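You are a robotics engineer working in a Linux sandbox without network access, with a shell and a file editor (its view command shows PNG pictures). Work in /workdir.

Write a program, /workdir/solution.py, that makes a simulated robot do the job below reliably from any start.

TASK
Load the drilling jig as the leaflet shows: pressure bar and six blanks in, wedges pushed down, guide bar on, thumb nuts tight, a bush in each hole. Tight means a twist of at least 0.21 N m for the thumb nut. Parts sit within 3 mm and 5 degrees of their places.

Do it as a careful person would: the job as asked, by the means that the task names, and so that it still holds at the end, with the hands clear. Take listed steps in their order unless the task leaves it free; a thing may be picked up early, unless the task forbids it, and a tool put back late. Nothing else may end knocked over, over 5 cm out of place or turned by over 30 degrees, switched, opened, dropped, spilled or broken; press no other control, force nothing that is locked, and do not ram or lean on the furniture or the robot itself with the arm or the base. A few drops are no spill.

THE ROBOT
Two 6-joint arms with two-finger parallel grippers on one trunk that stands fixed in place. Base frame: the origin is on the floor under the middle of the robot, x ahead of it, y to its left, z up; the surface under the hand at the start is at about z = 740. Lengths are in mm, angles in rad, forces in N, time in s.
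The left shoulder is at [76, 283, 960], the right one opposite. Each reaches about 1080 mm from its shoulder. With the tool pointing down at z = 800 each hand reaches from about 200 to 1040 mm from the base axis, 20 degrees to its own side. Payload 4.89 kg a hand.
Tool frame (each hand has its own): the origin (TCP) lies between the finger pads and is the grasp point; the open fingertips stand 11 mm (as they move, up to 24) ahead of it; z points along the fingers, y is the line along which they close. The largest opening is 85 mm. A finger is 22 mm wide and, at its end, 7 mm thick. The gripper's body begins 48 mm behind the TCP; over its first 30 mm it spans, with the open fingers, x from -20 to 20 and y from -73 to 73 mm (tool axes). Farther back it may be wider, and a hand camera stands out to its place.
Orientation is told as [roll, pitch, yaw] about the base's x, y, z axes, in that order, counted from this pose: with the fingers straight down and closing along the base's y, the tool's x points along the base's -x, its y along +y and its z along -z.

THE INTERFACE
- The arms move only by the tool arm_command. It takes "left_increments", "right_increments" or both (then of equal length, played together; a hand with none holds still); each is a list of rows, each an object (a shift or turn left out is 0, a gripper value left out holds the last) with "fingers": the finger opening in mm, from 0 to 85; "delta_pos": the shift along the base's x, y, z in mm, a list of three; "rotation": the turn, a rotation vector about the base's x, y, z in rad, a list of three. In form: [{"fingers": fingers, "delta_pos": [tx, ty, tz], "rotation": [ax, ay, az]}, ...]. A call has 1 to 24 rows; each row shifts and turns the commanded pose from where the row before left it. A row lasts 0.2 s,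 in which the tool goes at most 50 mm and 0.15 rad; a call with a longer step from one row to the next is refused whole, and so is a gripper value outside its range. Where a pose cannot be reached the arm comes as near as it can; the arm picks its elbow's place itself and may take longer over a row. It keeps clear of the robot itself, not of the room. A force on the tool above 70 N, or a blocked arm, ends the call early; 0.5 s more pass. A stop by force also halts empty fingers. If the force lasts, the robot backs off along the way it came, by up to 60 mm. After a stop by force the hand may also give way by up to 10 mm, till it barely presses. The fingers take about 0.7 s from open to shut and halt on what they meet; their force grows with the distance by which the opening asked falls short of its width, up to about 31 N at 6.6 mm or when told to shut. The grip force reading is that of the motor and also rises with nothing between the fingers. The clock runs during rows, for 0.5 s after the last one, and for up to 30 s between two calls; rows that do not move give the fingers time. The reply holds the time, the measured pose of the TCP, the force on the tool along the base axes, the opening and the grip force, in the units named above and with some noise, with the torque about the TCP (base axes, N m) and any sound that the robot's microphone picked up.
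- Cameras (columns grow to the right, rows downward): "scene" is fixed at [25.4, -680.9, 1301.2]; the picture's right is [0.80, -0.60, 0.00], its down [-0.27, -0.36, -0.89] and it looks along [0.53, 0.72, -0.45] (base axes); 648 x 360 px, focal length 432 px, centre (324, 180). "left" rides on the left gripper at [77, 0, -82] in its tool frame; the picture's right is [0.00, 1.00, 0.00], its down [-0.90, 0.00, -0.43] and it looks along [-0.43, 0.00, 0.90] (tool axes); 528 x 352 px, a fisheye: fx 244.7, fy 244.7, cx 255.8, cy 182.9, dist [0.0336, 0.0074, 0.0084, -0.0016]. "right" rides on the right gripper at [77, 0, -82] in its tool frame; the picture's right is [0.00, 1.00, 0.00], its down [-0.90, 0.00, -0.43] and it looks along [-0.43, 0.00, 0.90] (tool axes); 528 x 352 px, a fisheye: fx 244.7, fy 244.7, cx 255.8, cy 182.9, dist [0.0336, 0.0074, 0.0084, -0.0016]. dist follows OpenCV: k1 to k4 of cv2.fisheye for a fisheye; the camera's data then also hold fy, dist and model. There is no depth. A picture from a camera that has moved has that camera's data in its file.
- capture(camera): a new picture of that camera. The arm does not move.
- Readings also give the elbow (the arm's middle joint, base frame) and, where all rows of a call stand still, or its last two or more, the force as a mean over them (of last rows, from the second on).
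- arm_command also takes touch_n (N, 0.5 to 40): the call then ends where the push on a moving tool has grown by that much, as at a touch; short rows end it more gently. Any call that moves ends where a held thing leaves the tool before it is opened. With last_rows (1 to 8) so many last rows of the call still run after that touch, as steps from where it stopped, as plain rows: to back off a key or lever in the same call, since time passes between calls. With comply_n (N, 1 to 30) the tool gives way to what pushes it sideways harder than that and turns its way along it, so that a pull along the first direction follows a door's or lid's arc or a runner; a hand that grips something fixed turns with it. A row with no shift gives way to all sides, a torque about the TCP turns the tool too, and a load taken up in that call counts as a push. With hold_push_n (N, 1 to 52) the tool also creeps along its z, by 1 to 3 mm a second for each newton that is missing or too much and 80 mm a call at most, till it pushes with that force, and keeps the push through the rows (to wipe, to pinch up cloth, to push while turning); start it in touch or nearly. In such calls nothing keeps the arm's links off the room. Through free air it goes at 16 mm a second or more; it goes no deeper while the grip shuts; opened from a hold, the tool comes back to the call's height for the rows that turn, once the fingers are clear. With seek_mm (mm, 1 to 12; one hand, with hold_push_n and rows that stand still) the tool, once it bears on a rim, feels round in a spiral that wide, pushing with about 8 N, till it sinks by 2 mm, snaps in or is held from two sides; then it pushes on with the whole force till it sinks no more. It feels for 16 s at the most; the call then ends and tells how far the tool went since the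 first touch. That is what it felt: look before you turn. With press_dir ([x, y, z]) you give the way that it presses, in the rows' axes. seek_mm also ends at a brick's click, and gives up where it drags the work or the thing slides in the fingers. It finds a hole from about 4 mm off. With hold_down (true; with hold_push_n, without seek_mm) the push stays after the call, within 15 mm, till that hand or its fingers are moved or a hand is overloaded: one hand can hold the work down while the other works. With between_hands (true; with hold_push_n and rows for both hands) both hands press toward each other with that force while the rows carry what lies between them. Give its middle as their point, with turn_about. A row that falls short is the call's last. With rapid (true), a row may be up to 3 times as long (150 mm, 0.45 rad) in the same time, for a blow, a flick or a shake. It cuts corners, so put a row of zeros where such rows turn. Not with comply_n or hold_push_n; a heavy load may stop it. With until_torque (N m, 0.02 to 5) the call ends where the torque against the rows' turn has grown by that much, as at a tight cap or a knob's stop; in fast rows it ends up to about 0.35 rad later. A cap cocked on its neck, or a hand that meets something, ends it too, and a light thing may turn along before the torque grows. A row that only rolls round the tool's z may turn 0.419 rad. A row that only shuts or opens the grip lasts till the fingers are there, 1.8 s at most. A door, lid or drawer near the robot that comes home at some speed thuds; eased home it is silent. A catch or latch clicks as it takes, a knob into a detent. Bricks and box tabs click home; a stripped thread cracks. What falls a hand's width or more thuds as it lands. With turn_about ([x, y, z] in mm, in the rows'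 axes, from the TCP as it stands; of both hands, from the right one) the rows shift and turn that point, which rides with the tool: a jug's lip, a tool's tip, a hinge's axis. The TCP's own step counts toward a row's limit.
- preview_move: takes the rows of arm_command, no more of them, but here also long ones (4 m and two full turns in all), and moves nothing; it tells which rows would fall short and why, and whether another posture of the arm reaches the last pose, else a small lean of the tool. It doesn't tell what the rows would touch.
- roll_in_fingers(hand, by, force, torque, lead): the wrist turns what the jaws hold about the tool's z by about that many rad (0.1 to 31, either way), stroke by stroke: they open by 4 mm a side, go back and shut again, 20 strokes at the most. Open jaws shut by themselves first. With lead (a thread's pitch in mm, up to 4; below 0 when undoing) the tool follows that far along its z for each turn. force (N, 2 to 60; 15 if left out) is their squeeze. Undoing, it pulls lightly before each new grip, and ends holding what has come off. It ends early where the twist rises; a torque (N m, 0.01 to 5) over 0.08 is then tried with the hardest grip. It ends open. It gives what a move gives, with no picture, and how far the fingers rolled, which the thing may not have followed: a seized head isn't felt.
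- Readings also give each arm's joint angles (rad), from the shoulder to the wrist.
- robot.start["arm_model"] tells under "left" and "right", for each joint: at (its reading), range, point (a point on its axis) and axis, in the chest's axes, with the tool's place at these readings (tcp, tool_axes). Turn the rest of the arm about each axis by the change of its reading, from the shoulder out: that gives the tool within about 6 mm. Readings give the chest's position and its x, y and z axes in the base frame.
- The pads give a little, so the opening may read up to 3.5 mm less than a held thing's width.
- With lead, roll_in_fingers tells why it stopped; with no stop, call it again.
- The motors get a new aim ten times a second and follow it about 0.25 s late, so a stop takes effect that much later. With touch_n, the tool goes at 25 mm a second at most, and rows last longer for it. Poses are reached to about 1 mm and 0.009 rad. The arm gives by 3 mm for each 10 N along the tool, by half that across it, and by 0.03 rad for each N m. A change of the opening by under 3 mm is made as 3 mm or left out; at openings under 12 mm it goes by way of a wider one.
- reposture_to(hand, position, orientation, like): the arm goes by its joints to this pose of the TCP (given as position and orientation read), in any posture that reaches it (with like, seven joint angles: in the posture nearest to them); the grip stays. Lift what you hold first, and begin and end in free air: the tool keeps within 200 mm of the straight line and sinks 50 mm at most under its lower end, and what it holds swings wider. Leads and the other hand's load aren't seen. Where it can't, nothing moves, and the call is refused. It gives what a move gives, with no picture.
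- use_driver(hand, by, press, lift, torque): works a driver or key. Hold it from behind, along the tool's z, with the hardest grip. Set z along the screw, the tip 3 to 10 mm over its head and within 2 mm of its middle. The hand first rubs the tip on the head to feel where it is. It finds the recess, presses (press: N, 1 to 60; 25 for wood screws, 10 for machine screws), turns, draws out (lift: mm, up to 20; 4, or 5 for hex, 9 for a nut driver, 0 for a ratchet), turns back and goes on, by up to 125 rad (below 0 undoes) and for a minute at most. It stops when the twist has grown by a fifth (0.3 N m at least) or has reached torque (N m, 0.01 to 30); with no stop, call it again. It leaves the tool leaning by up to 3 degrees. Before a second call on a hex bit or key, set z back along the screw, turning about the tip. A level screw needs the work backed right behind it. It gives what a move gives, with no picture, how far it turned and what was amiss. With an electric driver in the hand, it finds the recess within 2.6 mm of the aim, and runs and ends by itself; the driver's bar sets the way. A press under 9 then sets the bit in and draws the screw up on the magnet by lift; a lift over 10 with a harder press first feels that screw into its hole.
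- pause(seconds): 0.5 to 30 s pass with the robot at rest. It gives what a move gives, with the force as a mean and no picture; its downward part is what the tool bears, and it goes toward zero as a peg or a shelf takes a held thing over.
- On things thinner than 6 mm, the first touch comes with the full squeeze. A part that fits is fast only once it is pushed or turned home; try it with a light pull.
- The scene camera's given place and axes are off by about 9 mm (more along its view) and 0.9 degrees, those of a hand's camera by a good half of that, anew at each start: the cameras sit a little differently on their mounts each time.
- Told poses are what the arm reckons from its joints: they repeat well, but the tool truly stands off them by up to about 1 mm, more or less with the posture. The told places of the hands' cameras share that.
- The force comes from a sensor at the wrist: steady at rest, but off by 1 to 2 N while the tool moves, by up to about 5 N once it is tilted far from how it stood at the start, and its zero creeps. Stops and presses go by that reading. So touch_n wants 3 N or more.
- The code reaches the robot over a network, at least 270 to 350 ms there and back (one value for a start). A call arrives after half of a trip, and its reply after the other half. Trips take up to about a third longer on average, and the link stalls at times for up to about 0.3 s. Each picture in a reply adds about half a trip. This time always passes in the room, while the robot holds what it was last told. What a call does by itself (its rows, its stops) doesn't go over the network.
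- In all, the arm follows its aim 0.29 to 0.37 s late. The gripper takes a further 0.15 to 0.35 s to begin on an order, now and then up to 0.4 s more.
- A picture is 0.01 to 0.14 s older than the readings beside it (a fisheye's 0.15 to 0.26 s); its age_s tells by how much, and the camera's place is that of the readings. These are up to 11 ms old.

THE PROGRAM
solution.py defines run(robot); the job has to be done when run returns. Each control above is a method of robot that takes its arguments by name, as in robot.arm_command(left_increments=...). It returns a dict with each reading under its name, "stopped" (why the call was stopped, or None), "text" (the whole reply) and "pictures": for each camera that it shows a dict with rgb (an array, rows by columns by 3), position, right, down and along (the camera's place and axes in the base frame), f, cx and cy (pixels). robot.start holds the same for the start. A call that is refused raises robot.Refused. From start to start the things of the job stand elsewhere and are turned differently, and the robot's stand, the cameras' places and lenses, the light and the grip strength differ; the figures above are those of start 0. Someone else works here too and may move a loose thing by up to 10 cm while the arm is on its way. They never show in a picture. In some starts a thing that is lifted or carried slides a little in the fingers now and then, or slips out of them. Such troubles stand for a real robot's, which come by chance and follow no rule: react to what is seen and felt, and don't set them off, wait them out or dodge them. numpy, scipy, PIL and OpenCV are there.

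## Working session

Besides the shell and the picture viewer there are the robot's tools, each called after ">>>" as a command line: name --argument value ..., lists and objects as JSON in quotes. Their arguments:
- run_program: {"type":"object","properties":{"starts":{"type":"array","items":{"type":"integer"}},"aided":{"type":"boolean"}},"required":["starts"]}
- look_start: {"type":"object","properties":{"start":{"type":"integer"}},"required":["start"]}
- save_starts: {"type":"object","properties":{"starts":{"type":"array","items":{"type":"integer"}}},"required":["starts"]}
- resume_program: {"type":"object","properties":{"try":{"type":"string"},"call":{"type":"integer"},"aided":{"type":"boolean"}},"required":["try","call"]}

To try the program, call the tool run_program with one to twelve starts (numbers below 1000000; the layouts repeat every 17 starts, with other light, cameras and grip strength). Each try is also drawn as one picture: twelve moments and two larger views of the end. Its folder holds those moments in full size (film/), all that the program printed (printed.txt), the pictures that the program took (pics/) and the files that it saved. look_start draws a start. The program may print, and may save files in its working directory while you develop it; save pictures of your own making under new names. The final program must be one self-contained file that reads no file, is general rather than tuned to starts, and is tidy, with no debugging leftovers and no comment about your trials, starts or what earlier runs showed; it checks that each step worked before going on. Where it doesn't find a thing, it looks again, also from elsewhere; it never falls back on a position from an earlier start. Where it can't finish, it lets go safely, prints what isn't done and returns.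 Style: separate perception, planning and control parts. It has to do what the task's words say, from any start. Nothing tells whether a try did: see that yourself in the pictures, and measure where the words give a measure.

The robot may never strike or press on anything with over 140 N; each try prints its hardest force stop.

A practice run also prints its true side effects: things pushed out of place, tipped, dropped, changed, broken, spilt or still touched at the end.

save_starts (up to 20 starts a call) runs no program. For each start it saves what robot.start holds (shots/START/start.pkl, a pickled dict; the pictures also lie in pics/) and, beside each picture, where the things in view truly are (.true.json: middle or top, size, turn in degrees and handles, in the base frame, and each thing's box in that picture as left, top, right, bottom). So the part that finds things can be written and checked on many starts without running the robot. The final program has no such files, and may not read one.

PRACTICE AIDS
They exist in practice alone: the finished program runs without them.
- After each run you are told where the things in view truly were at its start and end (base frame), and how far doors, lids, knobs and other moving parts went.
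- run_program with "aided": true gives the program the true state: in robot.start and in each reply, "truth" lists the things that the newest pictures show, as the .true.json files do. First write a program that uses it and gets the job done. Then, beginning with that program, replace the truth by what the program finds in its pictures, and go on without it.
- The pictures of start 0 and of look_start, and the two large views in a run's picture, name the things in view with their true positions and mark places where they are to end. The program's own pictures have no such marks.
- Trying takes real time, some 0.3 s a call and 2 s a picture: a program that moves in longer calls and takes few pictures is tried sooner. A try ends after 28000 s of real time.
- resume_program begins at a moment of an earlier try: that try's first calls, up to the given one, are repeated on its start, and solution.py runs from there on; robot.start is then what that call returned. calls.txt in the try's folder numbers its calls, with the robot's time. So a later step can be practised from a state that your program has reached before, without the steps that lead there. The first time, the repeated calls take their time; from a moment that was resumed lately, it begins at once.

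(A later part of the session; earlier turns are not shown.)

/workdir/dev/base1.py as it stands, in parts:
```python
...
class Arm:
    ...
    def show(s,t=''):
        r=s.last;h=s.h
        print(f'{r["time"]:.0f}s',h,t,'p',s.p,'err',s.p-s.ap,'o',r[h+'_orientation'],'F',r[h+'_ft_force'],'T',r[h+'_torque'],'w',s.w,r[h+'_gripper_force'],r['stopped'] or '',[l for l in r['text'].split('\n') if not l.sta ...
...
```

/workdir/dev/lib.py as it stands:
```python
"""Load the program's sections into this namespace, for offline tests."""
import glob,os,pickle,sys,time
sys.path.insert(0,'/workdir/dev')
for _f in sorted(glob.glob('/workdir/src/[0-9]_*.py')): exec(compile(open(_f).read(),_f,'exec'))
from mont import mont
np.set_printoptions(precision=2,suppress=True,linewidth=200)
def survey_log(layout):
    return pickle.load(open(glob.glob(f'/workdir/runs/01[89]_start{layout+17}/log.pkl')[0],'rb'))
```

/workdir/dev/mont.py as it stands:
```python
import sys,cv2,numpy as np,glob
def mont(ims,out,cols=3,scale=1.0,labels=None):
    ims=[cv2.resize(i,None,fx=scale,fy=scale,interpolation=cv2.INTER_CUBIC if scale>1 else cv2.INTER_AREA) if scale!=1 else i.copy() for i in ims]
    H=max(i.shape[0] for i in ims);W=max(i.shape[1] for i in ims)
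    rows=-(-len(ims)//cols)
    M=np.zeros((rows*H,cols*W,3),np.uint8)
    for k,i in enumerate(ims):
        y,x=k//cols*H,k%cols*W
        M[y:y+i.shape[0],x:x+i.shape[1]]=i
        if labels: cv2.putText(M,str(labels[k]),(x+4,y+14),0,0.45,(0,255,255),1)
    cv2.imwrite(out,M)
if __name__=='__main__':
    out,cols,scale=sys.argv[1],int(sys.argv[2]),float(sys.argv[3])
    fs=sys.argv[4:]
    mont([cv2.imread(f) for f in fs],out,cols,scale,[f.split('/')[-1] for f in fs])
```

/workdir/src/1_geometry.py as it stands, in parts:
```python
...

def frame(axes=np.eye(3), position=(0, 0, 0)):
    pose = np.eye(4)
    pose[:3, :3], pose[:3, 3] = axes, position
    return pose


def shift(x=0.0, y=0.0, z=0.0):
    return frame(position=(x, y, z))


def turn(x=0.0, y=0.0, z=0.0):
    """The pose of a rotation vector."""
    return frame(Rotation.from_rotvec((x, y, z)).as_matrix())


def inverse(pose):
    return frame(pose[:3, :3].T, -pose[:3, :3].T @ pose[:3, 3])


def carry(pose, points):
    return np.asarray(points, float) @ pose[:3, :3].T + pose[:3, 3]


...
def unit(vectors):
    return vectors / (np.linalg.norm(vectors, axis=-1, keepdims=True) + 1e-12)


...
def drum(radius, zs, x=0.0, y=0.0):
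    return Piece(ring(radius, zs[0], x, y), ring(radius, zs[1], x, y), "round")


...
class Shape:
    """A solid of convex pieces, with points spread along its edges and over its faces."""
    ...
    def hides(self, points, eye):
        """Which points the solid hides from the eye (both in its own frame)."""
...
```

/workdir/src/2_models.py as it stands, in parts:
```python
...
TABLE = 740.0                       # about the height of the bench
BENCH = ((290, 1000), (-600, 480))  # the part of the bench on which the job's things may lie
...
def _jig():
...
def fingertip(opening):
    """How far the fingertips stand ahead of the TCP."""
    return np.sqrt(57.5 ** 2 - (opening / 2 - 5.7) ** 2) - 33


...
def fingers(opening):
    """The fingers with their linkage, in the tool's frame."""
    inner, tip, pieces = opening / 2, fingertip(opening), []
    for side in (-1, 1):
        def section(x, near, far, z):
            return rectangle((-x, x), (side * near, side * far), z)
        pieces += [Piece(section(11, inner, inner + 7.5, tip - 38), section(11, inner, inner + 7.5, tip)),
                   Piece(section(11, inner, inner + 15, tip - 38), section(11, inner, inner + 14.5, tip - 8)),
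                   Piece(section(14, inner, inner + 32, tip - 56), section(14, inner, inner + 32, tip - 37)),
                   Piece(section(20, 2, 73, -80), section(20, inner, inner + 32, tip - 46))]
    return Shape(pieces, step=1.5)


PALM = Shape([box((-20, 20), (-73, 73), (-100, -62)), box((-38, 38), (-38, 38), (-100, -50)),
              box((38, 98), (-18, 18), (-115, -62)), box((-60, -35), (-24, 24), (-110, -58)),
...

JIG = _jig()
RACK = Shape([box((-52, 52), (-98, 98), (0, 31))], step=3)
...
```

```bash
cd /workdir; cat > src/3_views.py <<'E'


# ======================================================================================
# Perception: pictures, and shapes fitted to their edges
# ======================================================================================

SCATTER = np.vstack([np.zeros(12), np.random.default_rng(0).normal(size=(1500, 12))])


def told_pose(picture):
    axes = np.array([picture["right"], picture["down"], picture["along"]]).T
    return frame(Rotation.from_matrix(axes).as_matrix(), picture["position"])


def sample(image, pixels, interpolation=cv2.INTER_LINEAR):
    pixels = pixels.astype(np.float32)
    return cv2.remap(image, pixels[..., 0], pixels[..., 1], interpolation)


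def edge_field(image, floor):
    """Edges as vectors of the doubled angle: about 1 long where the slope is well over `floor`."""
    across, down = (np.atleast_3d(cv2.Scharr(image, cv2.CV_32F, *order)) / 32 for order in ((1, 0), (0, 1)))
    xx, yy, xy = ((a * b).mean(2) for a, b in ((across, across), (down, down), (across, down)))
    return np.dstack([xx - yy, 2 * xy]) / (xx + yy + floor ** 2)[..., None]


def doubled(normals):
    x, y = normals[..., 0], normals[..., 1]
    return np.stack([x * x - y * y, 2 * x * y], -1)


class Camera:
    """A hand's camera: where it is told to sit on the tool, and how far it truly sits off that."""

    def __init__(self, picture, tool):
        self.mount = inverse(tool) @ told_pose(picture)
        self.error = np.eye(4)
        self.calibrated = False
        self.bench_tint = None


class View:
    """One picture of a hand's fisheye camera."""

    def __init__(self, picture, camera, opening):
        self.camera, self.opening, self.told = camera, opening, told_pose(picture)
        self.tool = self.told @ inverse(camera.mount)
        self.focal = np.array([picture["f"], picture["fy"]])
        self.centre = np.array([picture["cx"], picture["cy"]]) - 0.5
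        self.bend = np.r_[1, picture["dist"]][::-1]
        self.rgb = picture["rgb"]
        self.image = cv2.GaussianBlur(self.rgb.astype(np.float32) / 255, (0, 0), 0.7)
        self.light = self.image ** 2.2
        self.mask_hand()

    @property
    def pose(self):
        return self.told @ self.camera.error

    def pixels(self, points):
        """Where points of the camera's frame show."""
        off_axis = np.hypot(points[..., 0], points[..., 1]) + 1e-9
        angle = np.minimum(np.arctan2(off_axis, points[..., 2]), 1.6)
        reach = angle * np.polyval(self.bend, angle ** 2) / off_axis
        return points[..., :2] * reach[..., None] * self.focal + self.centre

    def project(self, points):
        return self.pixels(carry(inverse(self.pose), points))

    def silhouette(self, shape, pose):
        """The pixels that a shape covers."""
        mask, relative = np.zeros(self.rgb.shape[:2], np.uint8), inverse(self.pose) @ pose
        for low, high, _ in shape.solids:
            points = carry(relative, np.linspace(low, high, 5).reshape(-1, 3))
            cv2.fillConvexPoly(mask, cv2.convexHull(np.rint(self.pixels(points)).astype(np.int32)), 1)
        return mask

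    def mask_hand(self):
        """Marks the pixels that show the room, not the hand or the lens's rim."""
        hand = self.silhouette(fingers(round(self.opening)), self.tool)
        margin = 5 if self.camera.calibrated else 20
        rows, columns = np.indices(hand.shape)
        self.clear = ((cv2.distanceTransform(1 - hand, cv2.DIST_L2, 3) > margin)
                      & (np.hypot(columns - self.centre[0], rows - self.centre[1]) < 255)
                      & (rows > 3) & (rows < hand.shape[0] - 20) & (columns > 3)).astype(np.uint8)

    def shows(self, pixels):
        return sample(self.clear, np.atleast_3d(pixels).reshape(1, -1, 2), cv2.INTER_NEAREST)[0] > 0

    @cached_property
    def grain(self):
        """The slope that grain and texture give in this picture."""
        slope = np.hypot(*np.gradient(self.image.mean(2)))
        return max(float(np.median(slope[self.clear > 0])), 0.002)

    @cached_property
    def edges(self):
        return edge_field(self.image, 3 * self.grain)

    def unhidden(self, shape, relative, points, others):
        """Which points of a shape, posed relative to the camera, the picture shows."""
        in_camera = carry(relative, points)
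        seen = self.shows(self.pixels(in_camera))
        for blocker, pose in [(shape, relative)] + [(body.shape, inverse(self.pose) @ body.pose) for body in others]:
            back = inverse(pose)
            seen[seen] = ~blocker.hides(carry(back, in_camera[seen]), back[:3, 3])
        return seen

    def outline(self, shape, relative, others):
        """The edge points of a shape that show, their normals in the picture, and their weights."""
        points, directions, face_a, face_b, smooth = shape.edges
        eye = inverse(relative)[:3, 3]
        front_a, front_b = (face[:, :3] @ eye > face[:, 3] for face in (face_a, face_b))
        chosen = np.flatnonzero(np.where(smooth, front_a ^ front_b, front_a | front_b))
        if len(chosen):
            chosen = chosen[self.unhidden(shape, relative, points[chosen], others)]
        points = points[chosen]
        steps = (self.pixels(carry(relative, points + shape.step * directions[chosen]))
                 - self.pixels(carry(relative, points)))
        return points, unit(steps[:, ::-1] * (-1, 1)), np.minimum(np.linalg.norm(steps, axis=1) / 3, 1)

    def nearest_edges(self, pixels, normals, reach):
        """How far along its normal each pixel's nearest clear edge lies, and how clear that is."""
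        offsets = np.arange(-reach - 1, reach + 1.01, 0.5)
        along = normals[:, None, ::-1] * (1, -1)
        lines = pixels[:, None] + normals[:, None] * offsets[:, None]
        profiles = sum(sample(self.light, lines + side * along, cv2.INTER_CUBIC) for side in (-1, 0, 1)) / 3
        slopes = np.linalg.norm(profiles[:, 2:] - profiles[:, :-2], axis=2) / np.sqrt(3)
        before, slope, after, offsets = slopes[:, :-2], slopes[:, 1:-1], slopes[:, 2:], offsets[2:-2]
        tone = np.maximum(profiles[:, 2:-2].mean(2), 0.02) ** 0.55
        clarity = np.minimum(slope / (2.2 * tone * 8 * self.grain), 1)
        merit = (slope >= before) * (slope > after) * (clarity > 0.2) * clarity
        best = np.arange(len(pixels)), (merit * np.exp(-(offsets / reach) ** 2)).argmax(1)
        fraction = (before - after)[best] / np.minimum((before - 2 * slope + after)[best], -1e-9)
        return offsets[best[1]] + 0.25 * np.clip(fraction, -1, 1), merit[best]


class EdgeFit:
    """Fits a shape to the edges of some views.

    `relative(values, view)` gives the shape's pose in the view's camera; `doubt` tells how far
    from zero each of the values may be expected to lie.
    """

    def __init__(self, shape, views, relative, doubt, others=()):
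        self.shape, self.views, self.relative, self.others = shape, views, relative, others
        self.doubt = np.array(doubt, float)
        self.steps = np.diag(self.doubt)[self.doubt > 0]
        self.state = np.zeros(len(self.steps))

    @property
    def values(self):
        return self.state @ self.steps

    def _outlines(self):
        for view in self.views:
            points, normals, weights = view.outline(self.shape, self.relative(self.values, view), self.others)
            if len(points) > 3:
                yield view, points, normals, weights

    def _motion(self, view, points):
        """Where the points show, and how that changes with the state."""
        places = [view.pixels(carry(self.relative(self.values + 1e-3 * step, view), points))
                  for step in [0, *self.steps]]
        return places[0], (np.stack(places[1:], -1) - places[0][..., None]) * 1e3

    def search(self, spread=1.0):
        """Goes to the state, of many scattered about, that agrees best with the edges."""
        tries = SCATTER[:, :len(self.state)] * spread
        score, total = np.zeros(len(tries)), 1e-9
        for view, points, normals, weights in self._outlines():
            few = slice(None, None, 1 + len(points) // 150)
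            pixels, motion = self._motion(view, points[few])
            blur = np.clip(0.12 * spread * np.linalg.norm(motion, axis=(1, 2)).mean(), 0.5, 4)
            field = sample(cv2.GaussianBlur(view.edges, (0, 0), blur), pixels + np.moveaxis(motion @ tries.T, -1, 0))
            score += (field * doubled(normals[few])).sum(2) @ weights[few] * few.step
            total += weights.sum()
        self.state += tries[np.argmax(score / total - 0.004 * ((self.state + tries) ** 2).sum(1))]
        return self

    def refine(self, reaches=(3, 2, 1.5)):
        """Draws the outline onto the nearest edges, looking less far each time."""
        for reach in reaches:
            rows = []
            for view, points, normals, weights in self._outlines():
                pixels, motion = self._motion(view, points)
                offsets, clarity = view.nearest_edges(pixels, normals, reach)
                rows.append(((motion * normals[..., None]).sum(1), offsets, weights * clarity))
            if not rows:
                break
            slopes, offsets, weights = (np.concatenate(column) for column in zip(*rows))
            change = np.zeros(len(self.state))
            for _ in range(4):
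                weighted = slopes.T * weights / (1 + ((offsets - slopes @ change) / (0.25 * reach)) ** 2)
                change = np.linalg.solve(weighted @ slopes + np.eye(len(change)), weighted @ offsets - self.state)
            self.state += change
        return self

    def support(self):
        """How well edges bear out the outline (0 to 1), and how much of the outline shows."""
        agreement, total = 0.0, 1e-9
        for view, points, normals, weights in self._outlines():
            pixels = view.pixels(carry(self.relative(self.values, view), points))
            agreement += (sample(view.edges, pixels[None])[0] * doubled(normals)).sum(1) @ weights
            total += weights.sum()
        return agreement / total, total
E
cat > /tmp/a.py <<'E'
exec(open('/workdir/dev/lib.py').read())
def tool_of(r,h): return frame(Rotation.from_euler('xyz',r[h+'_orientation']).as_matrix()@np.diag([-1.,1,-1]),r[h+'_position'])
L=pickle.load(open('/workdir/runs/020_start0/log.pkl','rb'))
S=pickle.load(open('/workdir/shots/0/start.pkl','rb'))
cam=Camera(S['pictures']['left'],tool_of(S,'left')); print(cam.mount)
cam.error=shift(-3.71,-2.8,-2.84)@turn(.0016,.0051,-.0014)
ims=[]
for e in L[:5]:
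    v=View(e['reply']['pictures']['left'],cam,85); T=tool_of(e['other'],'right'); w=e['other']['right_grip_width']
    im=(255*(v.rgb[...,::-1]/255)**0.6).astype(np.uint8)
    c=v.project(carry(T,[[0,0,-90]]))[0].astype(int); K=4
    im=cv2.resize(im,None,fx=K,fy=K,interpolation=cv2.INTER_CUBIC)
    for sh,col in((fingers(round(w)),(255,0,255)),(PALM,(0,255,0))):
        for low,high,_ in sh.solids:
            q=cv2.convexHull(np.rint((v.project(carry(T,np.linspace(low,high,5).reshape(-1,3)))+.5)*K-.5).astype(np.int32))
            cv2.polylines(im,[q],True,col,1)
    ims.append(cv2.rotate(im[max(c[1]-75,0)*K:(c[1]+75)*K,max(c[0]-140,0)*K:(c[0]+80)*K],cv2.ROTATE_90_CLOCKWISE))
mont([ims[0],ims[1],ims[4]],'v/a.png',3,1)
E
python3 /tmp/a.py
```

```text
[[ -0.    -0.9   -0.43  76.5 ]
 [  1.     0.    -0.     0.3 ]
 [  0.    -0.43   0.9  -81.5 ]
 [  0.     0.     0.     1.  ]]
```

View /workdir/v/a.png

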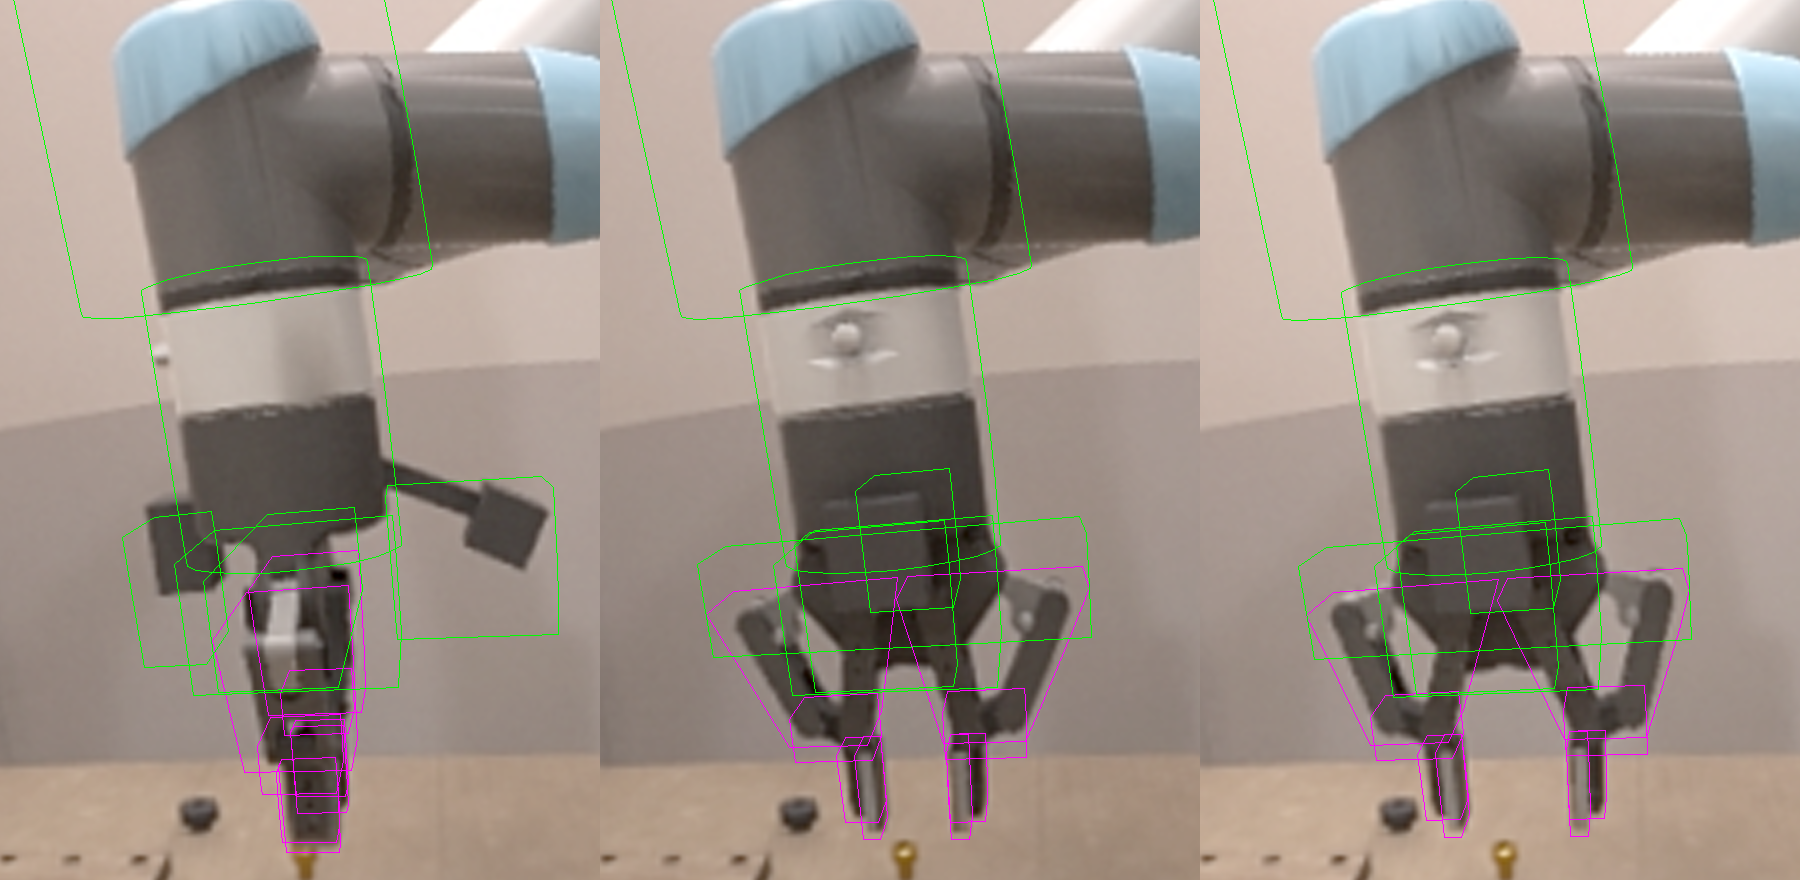

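```bash
cd /workdir; python3 - <<'E'
s=open('src/2_models.py').read()
a=s.index('PALM = Shape'); b=s.index('JIG = _jig()')
s=s[:a]+'''PALM = Shape([box((-20, 20), (-73, 73), (-100, -70)), box((-22, 22), (-40, 40), (-105, -50)),
              box((38, 100), (-18, 18), (-130, -75)), box((-56, -30), (-20, 20), (-120, -75)),
              drum(42, (-200, -95))], step=4)
WRIST = Shape([drum(48, (-310, -195)), box((30, 165), (-170, 170), (-300, -190))], step=10)

'''+s[b:]
open('src/2_models.py','w').write(s)
E
cat > /tmp/a.py <<'E'
exec(open('/workdir/dev/lib.py').read())
ims=[]
for k in range(17):
    L=survey_log(k)
    ims.append(L[7]['reply']['pictures']['right'][ 'rgb'][...,::-1])
mont(ims[:16],'v/a.png',4,0.92)
E
python3 /tmp/a.py
```

```text
(no output)
```

View /workdir/v/a.png

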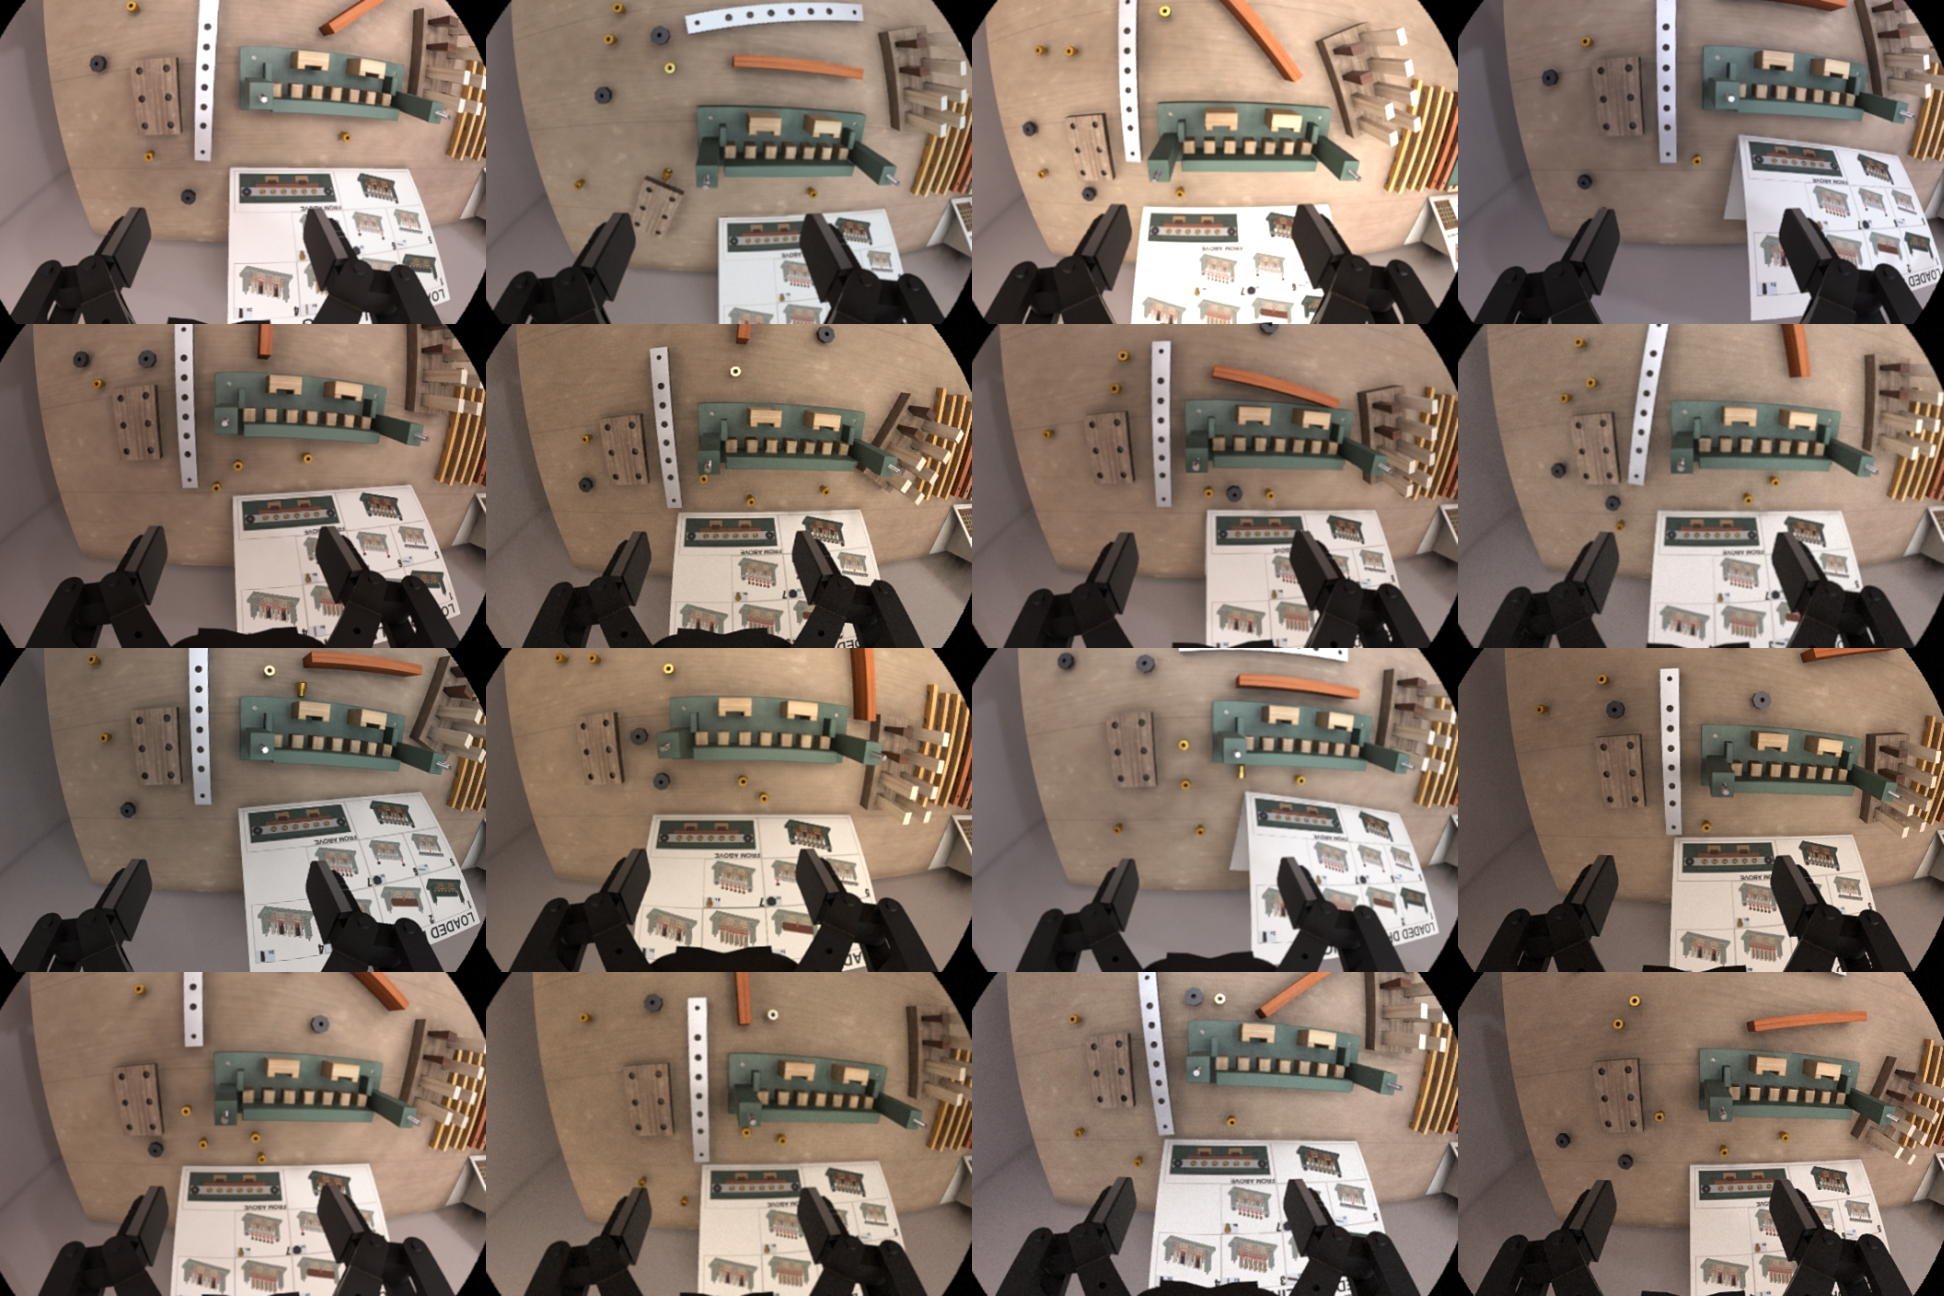

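```bash
cd /workdir; python3 - <<'E'
s=open('src/2_models.py').read()
s=s.replace('''    inner, tip, pieces = opening / 2, fingertip(opening), []
''','''    inner, tip, pieces = opening / 2, fingertip(opening), [box((-20, 20), (-38, 38), (-70, -49))]
''').replace("box((-22, 22), (-40, 40), (-105, -50))","box((-22, 22), (-42, 42), (-105, -70))")
open('src/2_models.py','w').write(s)
s=open('src/3_views.py').read()
s=s.replace('''        self.clear = ((cv2.distanceTransform(1 - hand, cv2.DIST_L2, 3) > margin)
                      & (np.hypot(columns - self.centre[0], rows - self.centre[1]) < 255)
                      & (rows > 3) & (rows < hand.shape[0] - 20) & (columns > 3)).astype(np.uint8)
''','''        clear = ((cv2.distanceTransform(1 - hand, cv2.DIST_L2, 3) > margin)
                 & (np.hypot(columns - self.centre[0], rows - self.centre[1]) < 255))
        self.clear = np.pad(clear[4:-4, 4:-4], 4).astype(np.uint8)
''')
s=s.replace('''    def unhidden(''','''    @cached_property
    def tints(self):
        """Redness, blueness and brightness of each pixel, as logarithms over those of the bench."""
        red, green, blue = np.moveaxis(np.log(self.image + 0.03), 2, 0)
        tints = np.dstack([red - green, blue - green, (red + green + blue) / 3])
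        spots = self.project(level_grid(BENCH, 10, TABLE).reshape(-1, 3))
        seen = sample(tints, spots[None, self.shows(spots)])[0]
        if self.camera.bench_tint is None:
            self.camera.bench_tint = np.median(seen[:, :2], axis=0)
        bench = seen[np.argsort(np.linalg.norm(seen[:, :2] - self.camera.bench_tint, axis=1))[:len(seen) // 4 + 1]]
        return (tints - np.r_[self.camera.bench_tint, np.median(bench[:, 2])]).astype(np.float32)

    def unhidden(''')
s=s.replace('''def edge_field(''','''def level_grid(area, pitch, height):
    xs, ys = np.meshgrid(*(np.arange(low, high, pitch) for low, high in area))
    return np.dstack([xs, ys, np.full(xs.shape, height)])


def edge_field(''')
open('src/3_views.py','w').write(s)
E
cat > /tmp/a.py <<'E'
exec(open('/workdir/dev/lib.py').read())
def tool_of(r,h): return frame(Rotation.from_euler('xyz',r[h+'_orientation']).as_matrix()@np.diag([-1.,1,-1]),r[h+'_position'])
ims=[]
for k in (1,2,8):
    L=survey_log(k); S=L[0]['state']
    for h,i in(('right',7),('left',6)):
        cam=Camera(L[0]['reply']['pictures'][h],tool_of(S,h))
        View(L[1 if h=='right' else 4]['reply']['pictures'][h],cam,85).tints
        v=View(L[i]['reply']['pictures'][h],cam,85); t=v.tints; print(cam.bench_tint,v.grain)
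        for c,g in((0,2),(1,1.2),(2,.6)):
            im=cv2.applyColorMap(np.clip(128+128*g*t[...,c],0,255).astype(np.uint8),cv2.COLORMAP_JET); im[v.clear==0]//=2; ims.append(im)
        e=v.edges; ims.append(cv2.cvtColor(np.dstack([(np.arctan2(e[...,1],e[...,0])%(2*np.pi))*90/np.pi,np.full(e.shape[:2],255),255*np.hypot(e[...,0],e[...,1])]).astype(np.uint8),cv2.COLOR_HSV2BGR))
mont(ims[:16],'v/a.png',4,0.92)
E
python3 /tmp/a.py
```

```text
[ 0.13 -0.13] 0.0056997258216142654
[ 0.17 -0.16] 0.009040105156600475
[ 0.17 -0.16] 0.0079552186653018
[ 0.11 -0.11] 0.007881040684878826
[ 0.13 -0.13] 0.005342808086425066
[ 0.15 -0.14] 0.008287029340863228
```

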